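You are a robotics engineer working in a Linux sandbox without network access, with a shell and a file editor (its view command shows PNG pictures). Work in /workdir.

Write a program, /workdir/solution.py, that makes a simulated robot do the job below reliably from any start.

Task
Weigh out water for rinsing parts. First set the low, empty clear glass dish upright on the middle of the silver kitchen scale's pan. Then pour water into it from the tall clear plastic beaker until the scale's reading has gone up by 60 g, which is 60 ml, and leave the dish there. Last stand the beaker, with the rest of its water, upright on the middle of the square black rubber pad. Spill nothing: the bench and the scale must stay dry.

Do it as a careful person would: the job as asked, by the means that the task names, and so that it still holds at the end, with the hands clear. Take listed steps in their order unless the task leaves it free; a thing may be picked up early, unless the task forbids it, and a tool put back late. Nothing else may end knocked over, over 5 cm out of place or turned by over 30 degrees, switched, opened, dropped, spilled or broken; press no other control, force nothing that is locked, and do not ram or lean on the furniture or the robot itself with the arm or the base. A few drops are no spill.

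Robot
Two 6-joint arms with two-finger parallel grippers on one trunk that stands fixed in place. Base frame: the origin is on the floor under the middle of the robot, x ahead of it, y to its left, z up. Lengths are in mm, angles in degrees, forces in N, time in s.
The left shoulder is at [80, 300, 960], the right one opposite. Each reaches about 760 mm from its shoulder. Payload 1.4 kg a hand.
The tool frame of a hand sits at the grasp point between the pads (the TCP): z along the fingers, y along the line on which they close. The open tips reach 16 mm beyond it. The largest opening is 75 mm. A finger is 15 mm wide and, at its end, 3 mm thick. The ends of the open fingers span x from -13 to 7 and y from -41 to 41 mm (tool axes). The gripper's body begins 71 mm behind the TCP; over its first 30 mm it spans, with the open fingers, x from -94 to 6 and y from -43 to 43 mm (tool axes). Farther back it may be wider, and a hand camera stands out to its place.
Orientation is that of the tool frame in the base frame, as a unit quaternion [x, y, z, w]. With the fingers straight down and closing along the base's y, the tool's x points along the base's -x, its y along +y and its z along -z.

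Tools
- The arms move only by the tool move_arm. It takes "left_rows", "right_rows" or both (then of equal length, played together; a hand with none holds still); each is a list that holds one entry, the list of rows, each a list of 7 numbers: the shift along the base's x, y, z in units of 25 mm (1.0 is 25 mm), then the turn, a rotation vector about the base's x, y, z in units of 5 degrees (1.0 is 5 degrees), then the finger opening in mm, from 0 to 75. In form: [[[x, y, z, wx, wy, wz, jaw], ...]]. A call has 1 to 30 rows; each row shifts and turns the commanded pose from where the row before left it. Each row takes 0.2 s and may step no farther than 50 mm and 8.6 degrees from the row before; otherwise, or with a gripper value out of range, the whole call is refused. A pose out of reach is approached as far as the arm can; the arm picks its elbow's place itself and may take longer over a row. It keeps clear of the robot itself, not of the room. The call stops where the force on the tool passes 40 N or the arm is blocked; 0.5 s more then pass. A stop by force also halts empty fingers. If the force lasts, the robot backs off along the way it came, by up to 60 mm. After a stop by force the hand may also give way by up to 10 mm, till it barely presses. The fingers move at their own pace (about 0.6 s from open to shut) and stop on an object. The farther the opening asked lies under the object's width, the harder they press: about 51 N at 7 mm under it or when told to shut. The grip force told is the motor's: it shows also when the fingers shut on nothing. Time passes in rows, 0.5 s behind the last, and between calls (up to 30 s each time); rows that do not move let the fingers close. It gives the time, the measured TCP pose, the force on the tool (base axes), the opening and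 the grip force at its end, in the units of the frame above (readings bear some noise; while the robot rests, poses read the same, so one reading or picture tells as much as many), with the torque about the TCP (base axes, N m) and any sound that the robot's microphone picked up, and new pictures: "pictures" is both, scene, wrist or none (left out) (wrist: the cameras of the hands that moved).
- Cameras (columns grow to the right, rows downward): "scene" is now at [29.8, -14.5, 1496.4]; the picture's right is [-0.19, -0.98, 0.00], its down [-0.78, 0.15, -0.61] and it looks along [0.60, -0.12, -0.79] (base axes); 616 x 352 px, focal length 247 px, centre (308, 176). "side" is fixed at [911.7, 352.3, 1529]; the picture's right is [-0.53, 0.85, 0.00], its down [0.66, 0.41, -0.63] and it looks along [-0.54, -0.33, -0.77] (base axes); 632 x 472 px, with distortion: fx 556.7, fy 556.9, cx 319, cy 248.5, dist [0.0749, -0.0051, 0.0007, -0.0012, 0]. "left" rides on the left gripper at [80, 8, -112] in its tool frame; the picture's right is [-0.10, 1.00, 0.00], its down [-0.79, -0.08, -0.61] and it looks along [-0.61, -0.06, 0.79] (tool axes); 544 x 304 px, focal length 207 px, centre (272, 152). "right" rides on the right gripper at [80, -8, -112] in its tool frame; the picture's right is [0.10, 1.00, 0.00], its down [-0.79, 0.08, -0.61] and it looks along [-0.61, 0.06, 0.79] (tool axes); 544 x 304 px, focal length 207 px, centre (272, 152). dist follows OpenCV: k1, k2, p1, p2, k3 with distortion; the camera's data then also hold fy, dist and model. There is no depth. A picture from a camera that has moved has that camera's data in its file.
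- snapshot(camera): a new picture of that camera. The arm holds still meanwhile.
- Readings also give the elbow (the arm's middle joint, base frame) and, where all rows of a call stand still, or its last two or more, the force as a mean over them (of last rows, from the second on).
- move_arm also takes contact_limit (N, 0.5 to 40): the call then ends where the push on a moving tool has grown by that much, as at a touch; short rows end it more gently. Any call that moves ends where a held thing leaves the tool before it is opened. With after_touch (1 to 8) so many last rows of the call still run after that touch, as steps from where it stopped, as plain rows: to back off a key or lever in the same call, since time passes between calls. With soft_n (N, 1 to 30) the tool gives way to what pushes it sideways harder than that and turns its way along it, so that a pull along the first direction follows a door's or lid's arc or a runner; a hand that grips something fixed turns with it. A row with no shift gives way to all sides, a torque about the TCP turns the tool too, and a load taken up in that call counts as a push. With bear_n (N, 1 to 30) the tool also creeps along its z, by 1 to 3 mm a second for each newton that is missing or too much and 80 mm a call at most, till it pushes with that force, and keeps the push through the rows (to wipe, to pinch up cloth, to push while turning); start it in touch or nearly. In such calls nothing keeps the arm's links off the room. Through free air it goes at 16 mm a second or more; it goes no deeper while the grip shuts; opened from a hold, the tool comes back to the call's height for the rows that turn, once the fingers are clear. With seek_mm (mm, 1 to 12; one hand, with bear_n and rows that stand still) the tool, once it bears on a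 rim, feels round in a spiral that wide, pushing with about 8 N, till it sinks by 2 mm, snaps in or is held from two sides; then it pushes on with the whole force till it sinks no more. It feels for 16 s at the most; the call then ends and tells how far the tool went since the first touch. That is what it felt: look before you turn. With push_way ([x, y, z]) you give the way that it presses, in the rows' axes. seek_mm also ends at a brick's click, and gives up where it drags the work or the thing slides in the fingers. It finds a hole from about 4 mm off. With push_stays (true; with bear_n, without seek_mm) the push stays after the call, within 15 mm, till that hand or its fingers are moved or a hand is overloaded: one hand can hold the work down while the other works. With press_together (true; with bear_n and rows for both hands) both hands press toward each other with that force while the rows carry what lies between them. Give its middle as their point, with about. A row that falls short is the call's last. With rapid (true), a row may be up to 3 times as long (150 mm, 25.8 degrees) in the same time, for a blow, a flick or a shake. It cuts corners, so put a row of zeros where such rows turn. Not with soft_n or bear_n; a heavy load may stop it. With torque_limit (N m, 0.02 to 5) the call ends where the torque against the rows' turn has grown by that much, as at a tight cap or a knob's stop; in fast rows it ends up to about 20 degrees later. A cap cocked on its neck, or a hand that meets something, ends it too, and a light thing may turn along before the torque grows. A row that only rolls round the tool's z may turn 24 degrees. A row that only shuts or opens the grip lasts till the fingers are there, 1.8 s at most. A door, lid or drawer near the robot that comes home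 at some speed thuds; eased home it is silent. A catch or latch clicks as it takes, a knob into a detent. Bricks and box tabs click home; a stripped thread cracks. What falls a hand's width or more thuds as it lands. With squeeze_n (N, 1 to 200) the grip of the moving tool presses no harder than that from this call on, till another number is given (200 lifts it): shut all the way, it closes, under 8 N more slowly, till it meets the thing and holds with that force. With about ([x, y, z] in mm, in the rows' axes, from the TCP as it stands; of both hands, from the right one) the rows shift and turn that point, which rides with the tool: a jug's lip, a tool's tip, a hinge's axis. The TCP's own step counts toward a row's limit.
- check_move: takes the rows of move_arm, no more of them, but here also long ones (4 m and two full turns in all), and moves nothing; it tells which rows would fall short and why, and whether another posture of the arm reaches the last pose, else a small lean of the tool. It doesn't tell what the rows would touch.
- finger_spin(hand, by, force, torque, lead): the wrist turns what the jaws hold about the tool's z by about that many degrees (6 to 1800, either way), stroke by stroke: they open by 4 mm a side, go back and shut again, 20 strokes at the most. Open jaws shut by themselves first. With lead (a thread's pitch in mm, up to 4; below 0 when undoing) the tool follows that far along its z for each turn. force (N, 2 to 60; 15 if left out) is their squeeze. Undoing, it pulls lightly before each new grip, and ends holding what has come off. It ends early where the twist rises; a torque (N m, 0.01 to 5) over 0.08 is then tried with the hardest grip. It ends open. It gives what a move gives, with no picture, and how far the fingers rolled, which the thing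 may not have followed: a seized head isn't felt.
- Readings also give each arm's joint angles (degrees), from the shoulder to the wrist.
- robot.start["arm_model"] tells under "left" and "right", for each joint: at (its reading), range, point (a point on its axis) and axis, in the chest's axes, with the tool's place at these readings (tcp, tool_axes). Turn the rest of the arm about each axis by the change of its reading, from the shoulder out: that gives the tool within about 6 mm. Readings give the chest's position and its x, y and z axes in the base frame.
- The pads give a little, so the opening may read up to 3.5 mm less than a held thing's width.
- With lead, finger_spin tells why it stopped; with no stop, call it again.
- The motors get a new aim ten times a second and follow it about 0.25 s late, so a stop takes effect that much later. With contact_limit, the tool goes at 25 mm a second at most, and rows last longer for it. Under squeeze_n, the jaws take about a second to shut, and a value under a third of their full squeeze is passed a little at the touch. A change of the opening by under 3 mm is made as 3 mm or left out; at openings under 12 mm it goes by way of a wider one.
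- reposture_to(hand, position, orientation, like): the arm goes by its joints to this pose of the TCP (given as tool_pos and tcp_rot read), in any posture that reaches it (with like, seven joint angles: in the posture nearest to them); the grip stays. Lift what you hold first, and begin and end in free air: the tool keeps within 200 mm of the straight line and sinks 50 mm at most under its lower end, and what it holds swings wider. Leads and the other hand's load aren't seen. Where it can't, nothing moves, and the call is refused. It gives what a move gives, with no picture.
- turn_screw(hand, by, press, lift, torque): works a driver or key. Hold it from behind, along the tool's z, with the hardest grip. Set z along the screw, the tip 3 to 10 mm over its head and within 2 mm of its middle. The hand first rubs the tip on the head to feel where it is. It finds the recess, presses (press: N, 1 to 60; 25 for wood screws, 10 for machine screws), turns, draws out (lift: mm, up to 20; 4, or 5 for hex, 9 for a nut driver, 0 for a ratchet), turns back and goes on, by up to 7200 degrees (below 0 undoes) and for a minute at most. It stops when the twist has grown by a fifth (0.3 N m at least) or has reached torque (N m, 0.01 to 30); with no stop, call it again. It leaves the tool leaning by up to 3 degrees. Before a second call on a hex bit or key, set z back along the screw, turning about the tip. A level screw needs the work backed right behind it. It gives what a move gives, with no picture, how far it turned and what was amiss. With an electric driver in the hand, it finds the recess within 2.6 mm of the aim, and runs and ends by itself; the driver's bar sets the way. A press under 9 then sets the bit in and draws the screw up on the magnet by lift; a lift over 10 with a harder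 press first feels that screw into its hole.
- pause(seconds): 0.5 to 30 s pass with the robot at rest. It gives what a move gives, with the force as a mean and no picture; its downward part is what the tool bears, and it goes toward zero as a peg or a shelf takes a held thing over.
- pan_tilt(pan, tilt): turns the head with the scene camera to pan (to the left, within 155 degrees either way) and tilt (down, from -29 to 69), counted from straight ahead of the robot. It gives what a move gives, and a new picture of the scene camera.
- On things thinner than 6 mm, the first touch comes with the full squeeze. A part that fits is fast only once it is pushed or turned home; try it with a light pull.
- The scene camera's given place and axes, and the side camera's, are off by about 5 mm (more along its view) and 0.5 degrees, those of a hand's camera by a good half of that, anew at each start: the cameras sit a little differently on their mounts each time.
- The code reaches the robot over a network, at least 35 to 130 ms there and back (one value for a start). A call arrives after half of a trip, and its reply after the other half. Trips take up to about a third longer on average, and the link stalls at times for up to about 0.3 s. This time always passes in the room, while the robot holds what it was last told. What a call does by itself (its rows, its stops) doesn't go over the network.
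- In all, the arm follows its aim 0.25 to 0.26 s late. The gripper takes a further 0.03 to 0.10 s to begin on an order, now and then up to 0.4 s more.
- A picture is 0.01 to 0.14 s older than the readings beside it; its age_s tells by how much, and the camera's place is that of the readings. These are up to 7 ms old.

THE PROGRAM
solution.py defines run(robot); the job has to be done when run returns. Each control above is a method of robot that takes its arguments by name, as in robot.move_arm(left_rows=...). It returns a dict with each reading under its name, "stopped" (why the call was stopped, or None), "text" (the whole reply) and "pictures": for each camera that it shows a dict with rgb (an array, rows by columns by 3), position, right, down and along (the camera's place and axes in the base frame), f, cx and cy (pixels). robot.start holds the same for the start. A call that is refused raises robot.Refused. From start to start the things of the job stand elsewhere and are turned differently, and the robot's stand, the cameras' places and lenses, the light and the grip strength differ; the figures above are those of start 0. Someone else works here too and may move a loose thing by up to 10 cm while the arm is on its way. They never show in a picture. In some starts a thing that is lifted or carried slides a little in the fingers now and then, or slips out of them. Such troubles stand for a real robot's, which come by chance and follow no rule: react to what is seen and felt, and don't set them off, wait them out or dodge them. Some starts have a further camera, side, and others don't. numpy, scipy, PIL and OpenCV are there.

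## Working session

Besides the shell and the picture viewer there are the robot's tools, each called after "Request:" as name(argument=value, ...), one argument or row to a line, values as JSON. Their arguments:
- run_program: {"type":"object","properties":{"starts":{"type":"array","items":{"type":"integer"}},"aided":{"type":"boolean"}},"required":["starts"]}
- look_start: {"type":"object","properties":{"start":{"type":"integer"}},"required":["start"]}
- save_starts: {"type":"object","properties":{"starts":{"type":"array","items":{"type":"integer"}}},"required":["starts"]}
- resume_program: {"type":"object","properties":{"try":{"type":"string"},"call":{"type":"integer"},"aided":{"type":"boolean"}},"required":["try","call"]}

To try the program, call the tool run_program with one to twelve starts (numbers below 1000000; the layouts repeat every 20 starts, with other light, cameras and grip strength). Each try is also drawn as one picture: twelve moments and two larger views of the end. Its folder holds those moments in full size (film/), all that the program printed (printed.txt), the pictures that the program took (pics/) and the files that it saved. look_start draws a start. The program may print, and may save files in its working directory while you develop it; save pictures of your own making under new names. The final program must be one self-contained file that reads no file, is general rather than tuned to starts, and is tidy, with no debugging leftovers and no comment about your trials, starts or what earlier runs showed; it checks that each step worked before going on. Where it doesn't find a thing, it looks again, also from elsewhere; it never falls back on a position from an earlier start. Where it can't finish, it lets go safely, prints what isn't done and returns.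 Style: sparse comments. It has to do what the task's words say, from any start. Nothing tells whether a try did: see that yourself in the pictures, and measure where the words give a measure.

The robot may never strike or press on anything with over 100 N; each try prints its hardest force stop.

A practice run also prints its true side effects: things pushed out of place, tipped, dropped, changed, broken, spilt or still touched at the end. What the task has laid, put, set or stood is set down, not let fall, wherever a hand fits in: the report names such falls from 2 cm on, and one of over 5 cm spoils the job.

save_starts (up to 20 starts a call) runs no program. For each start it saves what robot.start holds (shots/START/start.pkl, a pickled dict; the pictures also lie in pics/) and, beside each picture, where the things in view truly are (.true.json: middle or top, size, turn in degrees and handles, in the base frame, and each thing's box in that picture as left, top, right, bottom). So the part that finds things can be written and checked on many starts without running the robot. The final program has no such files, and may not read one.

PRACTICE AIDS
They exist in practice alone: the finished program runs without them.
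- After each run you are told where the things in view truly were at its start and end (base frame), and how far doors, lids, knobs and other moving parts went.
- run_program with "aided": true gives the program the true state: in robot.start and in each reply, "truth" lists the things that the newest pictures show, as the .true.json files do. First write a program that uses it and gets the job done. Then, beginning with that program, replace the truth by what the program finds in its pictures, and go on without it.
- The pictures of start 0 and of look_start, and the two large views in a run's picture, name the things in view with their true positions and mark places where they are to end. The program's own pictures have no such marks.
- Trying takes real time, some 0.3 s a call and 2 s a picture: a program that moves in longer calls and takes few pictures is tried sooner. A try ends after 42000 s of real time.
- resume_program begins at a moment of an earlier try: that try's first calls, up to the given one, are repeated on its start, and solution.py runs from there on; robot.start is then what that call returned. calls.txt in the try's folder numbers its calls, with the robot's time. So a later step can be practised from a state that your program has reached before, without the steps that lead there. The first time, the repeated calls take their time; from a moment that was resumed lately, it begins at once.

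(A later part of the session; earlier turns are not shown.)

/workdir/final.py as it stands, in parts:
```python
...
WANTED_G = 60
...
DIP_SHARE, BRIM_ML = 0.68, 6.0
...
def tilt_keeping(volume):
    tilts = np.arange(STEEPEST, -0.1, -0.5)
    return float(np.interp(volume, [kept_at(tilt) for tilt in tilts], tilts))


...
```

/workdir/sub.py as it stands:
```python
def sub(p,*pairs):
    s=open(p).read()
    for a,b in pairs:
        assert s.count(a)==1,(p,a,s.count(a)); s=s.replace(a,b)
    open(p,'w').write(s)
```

```bash
cd /workdir && cat mk.sh && cat src/h_job.py
```

```text
#!/bin/bash
# mk.sh [dev]
cd /workdir
python3 - <<'P'
import glob
open('final.py','w').write('\n\n\n'.join(open(f).read().strip('\n') for f in sorted(glob.glob('src/[a-h]_*.py')))+'\n')
P
cp final.py solution.py; python3 -m py_compile solution.py; python3 chk.py; awk 'length>120{print FILENAME": "FNR": "length}' final.py
[ "$1" = dev ] && cat dev_tail.py >> solution.py; true
class Job:
    # Shift and turn of the head's camera on its mount.
    HEAD_SPREAD = [5, 5, 6, 0.5, 0.5, 0.5]

    def __init__(self, robot):
        self.robot, self.survey = robot, Survey()
        self.left, self.right = Arm(robot, "left", self.survey), Arm(robot, "right", self.survey)
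        self.head = self.survey.add(self.HEAD_SPREAD)
        self.bench = Bench(self.survey)
        self.at, self.plain_enough = self.bench.at, {DISH: 0.35, BEAKER: 0.35}
        self.working, self.carried, self.planned, self.hold = None, None, None, None
        self.begun, self.empty_reading, self.poured, self.volume = False, 0, 0, MOST_ML

    # Moving and looking

    def travel(self, arm, pose):
        if arm.goal.p[2] < SAFE_Z - 10:
            arm.move(above(arm.goal), step=20)
        arm.swing_to(pose)

    def park(self, arm):
        self.travel(arm, Pose(np.array([400.0, 410 * arm.outward, 1010]), tool_turn(18 * arm.outward, 60)))

    def use(self, arm):
        if self.working not in (None, arm):
            self.park(self.working)
        self.working = arm

    def look(self, arm):
        """A new view. Where it corrects the scale's place, the vessels' places go along."""
        before = self.bench.pan
        view = arm.look()
        for base in self.at.values():
            base += self.bench.pan - before
        return view

    def look_at(self, arm, point, height=SAFE_Z):
        self.use(arm)
        self.travel(arm, look_pose(arm, point, height))
        view = self.look(arm)
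        for flat in (self.bench.scale, self.bench.pad):
            flat.confirm(view)
        return view

    def overview(self):
        """Begins the survey afresh, and finds the scale and the pad with the head's camera."""
        self.use(None)
        self.survey.reset(self.head, 0.0, self.HEAD_SPREAD)
        for arm in (self.left, self.right):
            arm.forget_joint_errors()
        for pan, tilt in ((0, 52), (-20, 48), (20, 48), (0, 40), (0, 62)):
            view = View(self.robot.pan_tilt(pan=pan, tilt=tilt)["pictures"]["scene"], distant=True)

            def camera_for(x, given=view.camera):
                return Pose(given.p + x[self.head][:3], turn(x[self.head][3:]) @ given.R)

            if all([self.bench.scale.search(view), self.bench.pad.search(view)]):
                self.bench.mat.search(view)
                self.survey.update(view, camera_for)
                return view
        raise Trouble("the scale or the pad can't be found")

    def survey_bench(self):
        scene = self.overview()
        pad = self.bench.pad.to_world()
        views = [scene, self.look_at(self.left, (pad + self.bench.pan) / 2, SAFE_Z + 50),
                 self.look_at(self.left, pad + [100, -40, 30], SAFE_Z + 20),
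                 self.look_at(self.right, pad + [50, -80, 30], SAFE_Z + 70)]
        for vessel in (BEAKER, DISH):
            self.at[vessel] = self.search(vessel, views)
        self.bench.map_clutter(scene)

    def search(self, vessel, views):
        """Takes the likeliest place on the whole bench, and makes sure of it from close by."""
        points = bench_grid(BENCH).reshape(-1, 3)
        points = points[np.minimum(self.left.distance(points), self.right.distance(points)) < 740]
        for _ in range(6):
            bases, leans = self.bench.resting(vessel, points)
            guess = bases[match_scores(views, vessel, bases, leans, blur=1.0).argmax()]
            nearer = min(self.left, self.right, key=lambda arm: arm.distance(guess))
            view = self.look_at(nearer, guess + vessel.height / 2 * Z)
            base = find_standing(view, vessel, guess, self.bench.resting, 30, 0.43)
            if base is not None:
                return base
            views, points = [*views, view], points[np.linalg.norm(bases - guess, axis=1) > 25]
        raise Trouble(f"the {vessel.name} can't be found standing on the bench")

    def spot(self, vessel, view):
        """Notes where a view has a vessel standing, and tells how far that is from where it was expected."""
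        base = find_standing(view, vessel, self.at[vessel], self.bench.resting, 130, self.plain_enough[vessel])
        if base is None:
            # It may only have been faint against what lies behind it.
            self.plain_enough[vessel] = max(self.plain_enough[vessel] - 0.07, 0.2)
            raise Trouble(f"the {vessel.name} is not where it was")
        shift, self.at[vessel] = np.linalg.norm(base - self.at[vessel]), base
        return shift

    # Taking, carrying and setting down

    def take(self, vessel, plan):
        """Grips a vessel. Returns False, with the hand clear, if it turns out to stand elsewhere."""
        _, arm, hold, yaw = plan
        if self.spot(vessel, self.look_at(arm, self.at[vessel] + vessel.height / 2 * Z)) > 20:
            return False
        arm.jaw = vessel.opening
        self.travel(arm, above(self.bench.way_in(vessel, hold, self.at[vessel], yaw)[0]))
        from_above, passed = self.at[vessel], []
        for stage, (step, allowed) in enumerate(((15, 20), (12, 14), (8, 12))):
            passed.append(self.bench.way_in(vessel, hold, self.at[vessel], yaw)[stage])
            arm.move(passed[-1], step=step)
            arm.settle(tries=2 * stage)
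            try:
                astray = self.spot(vessel, self.look(arm)) > allowed
            except Trouble:
                astray = True
            if astray:
                self.at[vessel] = from_above
                arm.move(*passed[::-1], above(passed[0]), step=12)
                return False
        arm.set_jaw(0, squeeze_n=vessel.squeeze)
        self.carried, self.planned, self.hold = vessel, hold, hold
        self.check_hold()
        arm.weight, arm.weight_at = self.weight_of(vessel), (25 * Z - hold.p) @ hold.R
        return True

    def weight_of(self, vessel):
        return vessel.weight + 0.0098 * self.poured * (1 if vessel is DISH else -1)

    def holds(self):
        return self.carried and self.carried.grip_range[0] < self.working.opening < self.carried.grip_range[1]

    def check_hold(self):
        """Measures where the vessel sits in the fingers."""
        if not self.holds():
            raise Trouble(f"the {self.carried.name} is not in the hand")
        view = self.look(self.working)
        self.hold = find_held(view, self.carried, self.working.pose, self.planned, self.hold)
        return view

    def stance(self):
        """Foot and yaw of the carried vessel."""
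        goal = self.working.goal
        R = goal.R @ self.hold.R.T
        return np.r_[goal.p - R @ self.hold.p, azimuth(R[:, 0])]

    def carry(self, stops, while_firm=False):
        """Goes through the stops in short stages, and makes up for any sliding after each."""
        stages = [stage for a, b in zip(stops, stops[1:])
                  for stage in np.linspace(a, b, int(np.linalg.norm((b - a)[:2]) / 150) + 2)[1:]]
        for index, stage in enumerate([stops[0], *stages]):
            for _ in range(3):
                hold = self.hold
                self.working.move(hand_for(hold, stage[:3], stage[3]), step=15 if index else 8)
                self.working.settle(4, 1)
                view = self.check_hold()
                if while_firm and self.hold.p[2] > LOOSE_HOLD:
                    return view
                if self.hold.p[2] - hold.p[2] < 6:
                    break
        return view

    def put(self, where, flat=None):
        """Sets the carried vessel down at where(), which is asked anew as the view improves."""
        arm, vessel = self.working, self.carried
        _, stops = self.bench.onward(arm, vessel, self.hold, self.stance(), where())
        if stops is None:
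            raise Trouble(f"there is no room to set the {vessel.name} down")
        view, yaw = self.carry(stops), stops[-1][3]
        if flat:
            view.hide_vessel(vessel, self.stance()[:3])
            flat.confirm(view, reach=14, enough=12)
        arm.move(hand_for(self.hold, where() + 12 * Z, yaw), step=6)
        arm.settle()
        self.check_hold()
        self.release(where(), yaw)

    def release(self, base, yaw):
        """Lowers the carried vessel until its stand bears it, lets go and draws back."""
        arm, vessel = self.working, self.carried
        arm.move(hand_for(self.hold, base - Z, yaw), step=4)
        arm.bear(0)
        self.at[vessel], self.carried = base, None
        arm.set_jaw(vessel.opening)
        back, up = (12, 40) if vessel is DISH else (66, 6)
        arm.move(shifted(arm.goal, up * Z - back * heading(azimuth(arm.goal.R[:, 2]))), step=10)
        arm.move(above(arm.goal), step=20)

    def put_aside(self):
        """Sets the carried vessel on the nearest free spot that has room for the hand, or else straight down."""
        bench, arm, vessel, here = self.bench, self.working, self.carried, self.stance()
        spots = sorted(bench.free_spots(vessel), key=lambda spot: np.linalg.norm(spot - here[:3]))
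        for room, spot in itertools.product((12, 7), spots):
            if (bench.best_yaw(arm, vessel, self.hold, spot)[0] > room and
                    bench.onward(arm, vessel, self.hold, here, spot)[0] > 0):
                return self.put(lambda: spot)
        self.put_straight_down()

    def put_straight_down(self):
        here = self.stance()
        self.release(self.bench.resting(self.carried, here[:3]).p, here[3])

    def relay(self, vessel, takers, end=None):
        """Has one arm set a vessel where the other can take it on."""
        bench, start = self.bench, self.at[vessel]

        def cost(spot):
            # The pad is the beaker's last place, so it serves only where nothing else does.
            if vessel is BEAKER and bench.pad.gap(spot) < 0:
                return 800
            return max(self.left.distance(spot), self.right.distance(spot)) + 0.15 * np.linalg.norm(spot - start)

        spots = sorted((spot for spot in bench.free_spots(vessel) if cost(spot) <= 800), key=cost)
        for taker, spot in itertools.product(takers, spots):
            plan = bench.plan(self.right if taker is self.left else self.left, vessel, start, spot)
            if plan and bench.plan(taker, vessel, spot, end):
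                if self.take(vessel, plan):
                    self.put(lambda: spot)
                return
        raise Trouble(f"no arm can bring the {vessel.name} to its place")

    def bring(self, vessel):
        """Sets a vessel in its place, and looks how well that went."""
        bench, arms = self.bench, (self.left, self.right)
        if not self.carried:
            plans = [bench.plan(arm, vessel, self.at[vessel], bench.place_for(vessel)) for arm in arms]
            if not any(plans):
                return self.relay(vessel, arms, bench.place_for(vessel))
            if not self.take(vessel, max(filter(None, plans), key=lambda plan: round(plan.merit / 4))):
                return
        self.put(lambda: bench.place_for(vessel), bench.scale if vessel is DISH else bench.pad)
        self.inspect(vessel)

    def inspect(self, *vessels):
        """Looks from above where vessels stand that should be in their places."""
        middle = np.mean([self.bench.place_for(vessel) for vessel in vessels], 0)
        view = self.look_at(self.left, middle + 15 * Z, SAFE_Z + 50 * (len(vessels) - 1))
        for vessel in vessels:
            self.spot(vessel, view)

    def in_place(self, vessel):
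        if vessel not in self.at or vessel is self.carried:
            return False
        allowed = 15 if vessel is DISH and self.begun else 9
        return np.linalg.norm(self.at[vessel] - self.bench.place_for(vessel)) < allowed

    # Pouring

    def watch(self, index=0):
        poses = watch_poses(self.right, self.bench.scale.to_world(DISPLAY))
        if not poses:
            raise Trouble("the right hand can't get a view of the scale's display")
        self.right.jaw = 4.0
        self.right.swing_to(shifted(poses[index % len(poses)], WATCH_WAY))
        self.right.move(poses[index % len(poses)], step=20)

    def reading(self):
        """The scale's reading, once two looks in a row agree on it."""
        for index in range(1, 4):
            last = None
            for _ in range(5):
                self.robot.pause(seconds=0.6)
                grams = read_display(self.look(self.right), self.bench.scale)
                if grams is not None and grams == last:
                    return grams
                last = grams
            self.right.move(shifted(self.right.goal, WATCH_WAY))
            self.watch(index)
        raise Trouble("the scale's display can't be read")

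    def weigh(self):
        grams = self.reading()
        if not self.begun:
            self.empty_reading = grams
        gain = grams - self.empty_reading - self.poured
        if gain < -2:
            raise Trouble("the scale's reading has dropped")
        self.poured += gain
        self.volume += gain * (1 - DIP_SHARE) / DIP_SHARE
        self.left.weight = self.weight_of(BEAKER)

    def weighed(self):
        return self.poured >= WANTED_G - 1

    def pour(self):
        bench, arm = self.bench, self.left
        plan = bench.plan(arm, BEAKER, self.at[BEAKER])
        if not plan:
            return self.relay(BEAKER, [arm])
        if not self.take(BEAKER, plan):
            return
        dish = self.at[DISH]
        yaw = max(arm.bearing(dish) - np.arange(10, 31, 5),
                  key=lambda yaw: arm.least_slack([pour_pose(self.hold, dish, yaw, tilt) for tilt in (0, 50, 85)]))
        foot = pour_pose(self.hold, dish, yaw, 0).p - turn(Z * yaw) @ self.hold.p
        self.carry(bench.way(arm, BEAKER, self.hold, self.stance(), np.r_[foot, yaw])[1], while_firm=True)
        if self.hold.p[2] <= LOOSE_HOLD:
            self.watch()
            try:
                self.dose(dish, yaw)
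            finally:
                self.right.move(shifted(self.right.goal, WATCH_WAY))
                self.park(self.right)
        if self.weighed():
            self.bring(BEAKER)
        else:
            self.put_aside()

    def dose(self, dish, yaw):
        """Pours in brisk dips, since a slow trickle runs down the beaker's wall, and weighs after each."""
        arm, rest = self.left, 0.0

        def tilts(start, end, pace):
            angles = np.linspace(start, end, int(np.ceil(abs(end - start) / pace)) + 1)
            return [pour_pose(self.hold, dish, yaw, angle) for angle in angles]

        if self.begun:
            # A new grip tips the beaker a little differently, so reckon with more water than it seemed to hold.
            self.volume += 20
            self.weigh()
        try:
            while not self.weighed():
                if self.volume <= kept_at(STEEPEST) + BRIM_ML + 1:
                    raise GiveUp("the beaker has too little water")
                portion = np.clip(0.66 * (WANTED_G - self.poured), 2, 30)
                peak = tilt_keeping(self.volume - BRIM_ML - portion / DIP_SHARE)
                last_rest, rest = rest, tilt_keeping(self.volume + 25)
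                arm.move(*tilts(last_rest, rest, 4))
                if self.spot(DISH, self.check_hold()) > 12:
                    raise Trouble("the dish has moved")
                self.at[DISH] = dish
                if self.hold.p[2] > LOOSE_HOLD:
                    break
                arm.move(pour_pose(self.hold, dish, yaw, rest))
                arm.settle(1.0)
                if not self.begun:
                    self.weigh()
                self.begun, self.volume = True, kept_at(peak) + BRIM_ML
                rise = [pour_pose(self.hold, dish, yaw, angle) for angle in np.arange(peak, rest, -3)[::-1]]
                arm.follow([*rise, *tilts(peak, rest, 6)])
                self.weigh()
        finally:
            if self.holds():
                arm.move(*tilts(rest, 0, 5))
        self.weigh()

    # The whole job

    def free_hand(self):
        if self.holds():
            self.put_aside()
        elif self.carried:
            self.carried, self.working.weight = None, 0
            self.working.move(shifted(self.working.goal, 40 * Z), step=10)

    def next_step(self):
        """Does the first thing that is still to do. Returns True once a last look finds all in place."""
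        if not self.in_place(DISH):
            self.bring(DISH)
        elif not self.weighed():
            self.pour()
        elif not self.in_place(BEAKER):
            self.bring(BEAKER)
        else:
            self.inspect(DISH, BEAKER)
            return self.in_place(DISH) and self.in_place(BEAKER)
        return False

    def work(self):
        for arm in (self.left, self.right):
            self.park(arm)
            arm.calibrate_mount()
        for _ in range(10):
            try:
                self.free_hand()
                self.survey_bench()
                if any(self.next_step() for _ in range(12)):
                    return
            except Trouble as trouble:
                print(f"Looking again, since {trouble}.")
        raise GiveUp("too many things went wrong")

    def withdraw(self):
        """Leaves nothing in the hands, and the hands clear."""
        with contextlib.suppress(Trouble):
            self.free_hand()
        if self.holds():
            self.put_straight_down()
        self.use(None)

    def undone(self):
        steps = {"the dish is not on the middle of the pan": self.in_place(DISH),
                 f"{self.poured} g are poured instead of {WANTED_G} g": abs(self.poured - WANTED_G) <= 3,
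                 "the beaker is not on the middle of the pad": self.in_place(BEAKER)}
        return [step for step, done in steps.items() if not done]


def run(robot):
    job = Job(robot)
    try:
        job.work()
    except (GiveUp, Trouble, robot.Refused) as reason:
        print(f"Giving up, since {reason}.")
        with contextlib.suppress(Trouble, robot.Refused):
            job.withdraw()
    undone = job.undone()
    print(f"Not done: {'; '.join(undone)}." if undone else f"Done: the reading went up by {job.poured} g.")
```

```bash
cd /workdir && python3 - <<'P'
from sub import sub
sub('src/h_job.py',
("""                portion = np.clip(0.66 * (WANTED_G - self.poured), 2, 30)
                peak = tilt_keeping(self.volume - BRIM_ML - portion / DIP_SHARE)
""","""                peak = tilt_keeping(self.volume - BRIM_ML - next_portion(WANTED_G - self.poured) / DIP_SHARE)
"""))
P
grep -n "def tilt_keeping" -B25 -A25 src/*.py | cut -c1-170
```

```text
src/g_pour.py-1-# With the grip this far up the beaker, it has slid too far to pour with.
src/g_pour.py-2-LOOSE_HOLD = 86.0
src/g_pour.py-3-# A dip gives this share of the water that stands over the lip, less what the brim holds back.
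src/g_pour.py-4-DIP_SHARE, BRIM_ML = 0.68, 6.0
src/g_pour.py-5-STEEPEST, MOST_ML = 88.0, 185.0
src/g_pour.py-6-WATCH_WAY = np.array([-40.0, -40.0, 70.0])
src/g_pour.py-7-
src/g_pour.py-8-
src/g_pour.py-9-def kept_at(tilt):
src/g_pour.py-10-    """Millilitres that the beaker can hold at a tilt."""
src/g_pour.py-11-    radius, across = BEAKER.radius - 1.5, np.linspace(-1, 1, 101)
src/g_pour.py-12-    depth = np.clip(BEAKER.height - 2 - radius * (1 - across) * np.tan(np.radians(tilt)), 0, None)
src/g_pour.py-13-    return np.pi * radius ** 2 * np.average(depth, weights=np.sqrt(1 - across ** 2)) / 1000
src/g_pour.py-14-
src/g_pour.py-15-
src/g_pour.py:16:def tilt_keeping(volume):
src/g_pour.py-17-    tilts = np.arange(STEEPEST, -0.1, -0.5)
src/g_pour.py-18-    return float(np.interp(volume, [kept_at(tilt) for tilt in tilts], tilts))
src/g_pour.py-19-
src/g_pour.py-20-
src/g_pour.py-21-def pour_pose(hold, dish, yaw, tilt):
src/g_pour.py-22-    """The lip lies over the dish, and the beaker's wall clears the rim. It tips forward and to the right."""
src/g_pour.py-23-    way = yaw - 60
src/g_pour.py-24-    inside = np.interp(tilt, [0, 30, 50], [-20, 15, 32])
src/g_pour.py-25-    over = np.interp(tilt, [0, 30, 50, 60, 70, 80], [54, 56, 48, 38, 30, 23])
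src/g_pour.py-26-    lip = dish + (inside - DISH.radius) * heading(way) + (DISH.height + over) * Z
src/g_pour.py-27-    upright = hand_for(hold, -BEAKER.radius * heading(way) - BEAKER.height * Z, yaw)
src/g_pour.py-28-    tip = turn(tilt * heading(way + 90))
src/g_pour.py-29-    return Pose(lip + tip @ upright.p, tip @ upright.R)
src/g_pour.py-30-
src/g_pour.py-31-
src/g_pour.py-32-def watch_poses(arm, display):
src/g_pour.py-33-    """Views of the display from the right, with the hand rolled away from the pouring one."""
src/g_pour.py-34-    poses = []
src/g_pour.py-35-    for side, rise, distance, swerve, pitch, roll in ((-105, 46, 185, 22, 76, -102), (-98, 42, 190, 28, 80, -98),
src/g_pour.py-36-                                                      (-126, 34, 190, -15, 79, -90)):
src/g_pour.py-37-        camera = display + distance * (np.cos(np.radians(rise)) * heading(side) + np.sin(np.radians(rise)) * Z)
src/g_pour.py-38-        R = tool_turn(arm.bearing(display) + swerve, pitch, roll)
src/g_pour.py-39-        poses.append(Pose(camera - R @ arm.mount.p, R))
src/g_pour.py-40-    return [pose for pose in poses if arm.reaches([pose])]
src/g_pour.py-41-
```

```bash
cd /workdir && python3 - <<'P'
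from sub import sub
sub('src/g_pour.py',
("""def pour_pose(hold""","""def next_portion(missing):
    \"\"\"Millilitres to aim for. The smallest dip gives about 4, so the last but one leaves that much.\"\"\"
    return max(missing - 0.5, 2) if missing < 7 else min(missing - 4.5, 0.66 * missing, 30)


def pour_pose(hold"""))
P
./mk.sh; cmp final.py solution.py && wc -l solution.py
```

```text
undefined set() attrs set()
unused [] []
1333 solution.py
```

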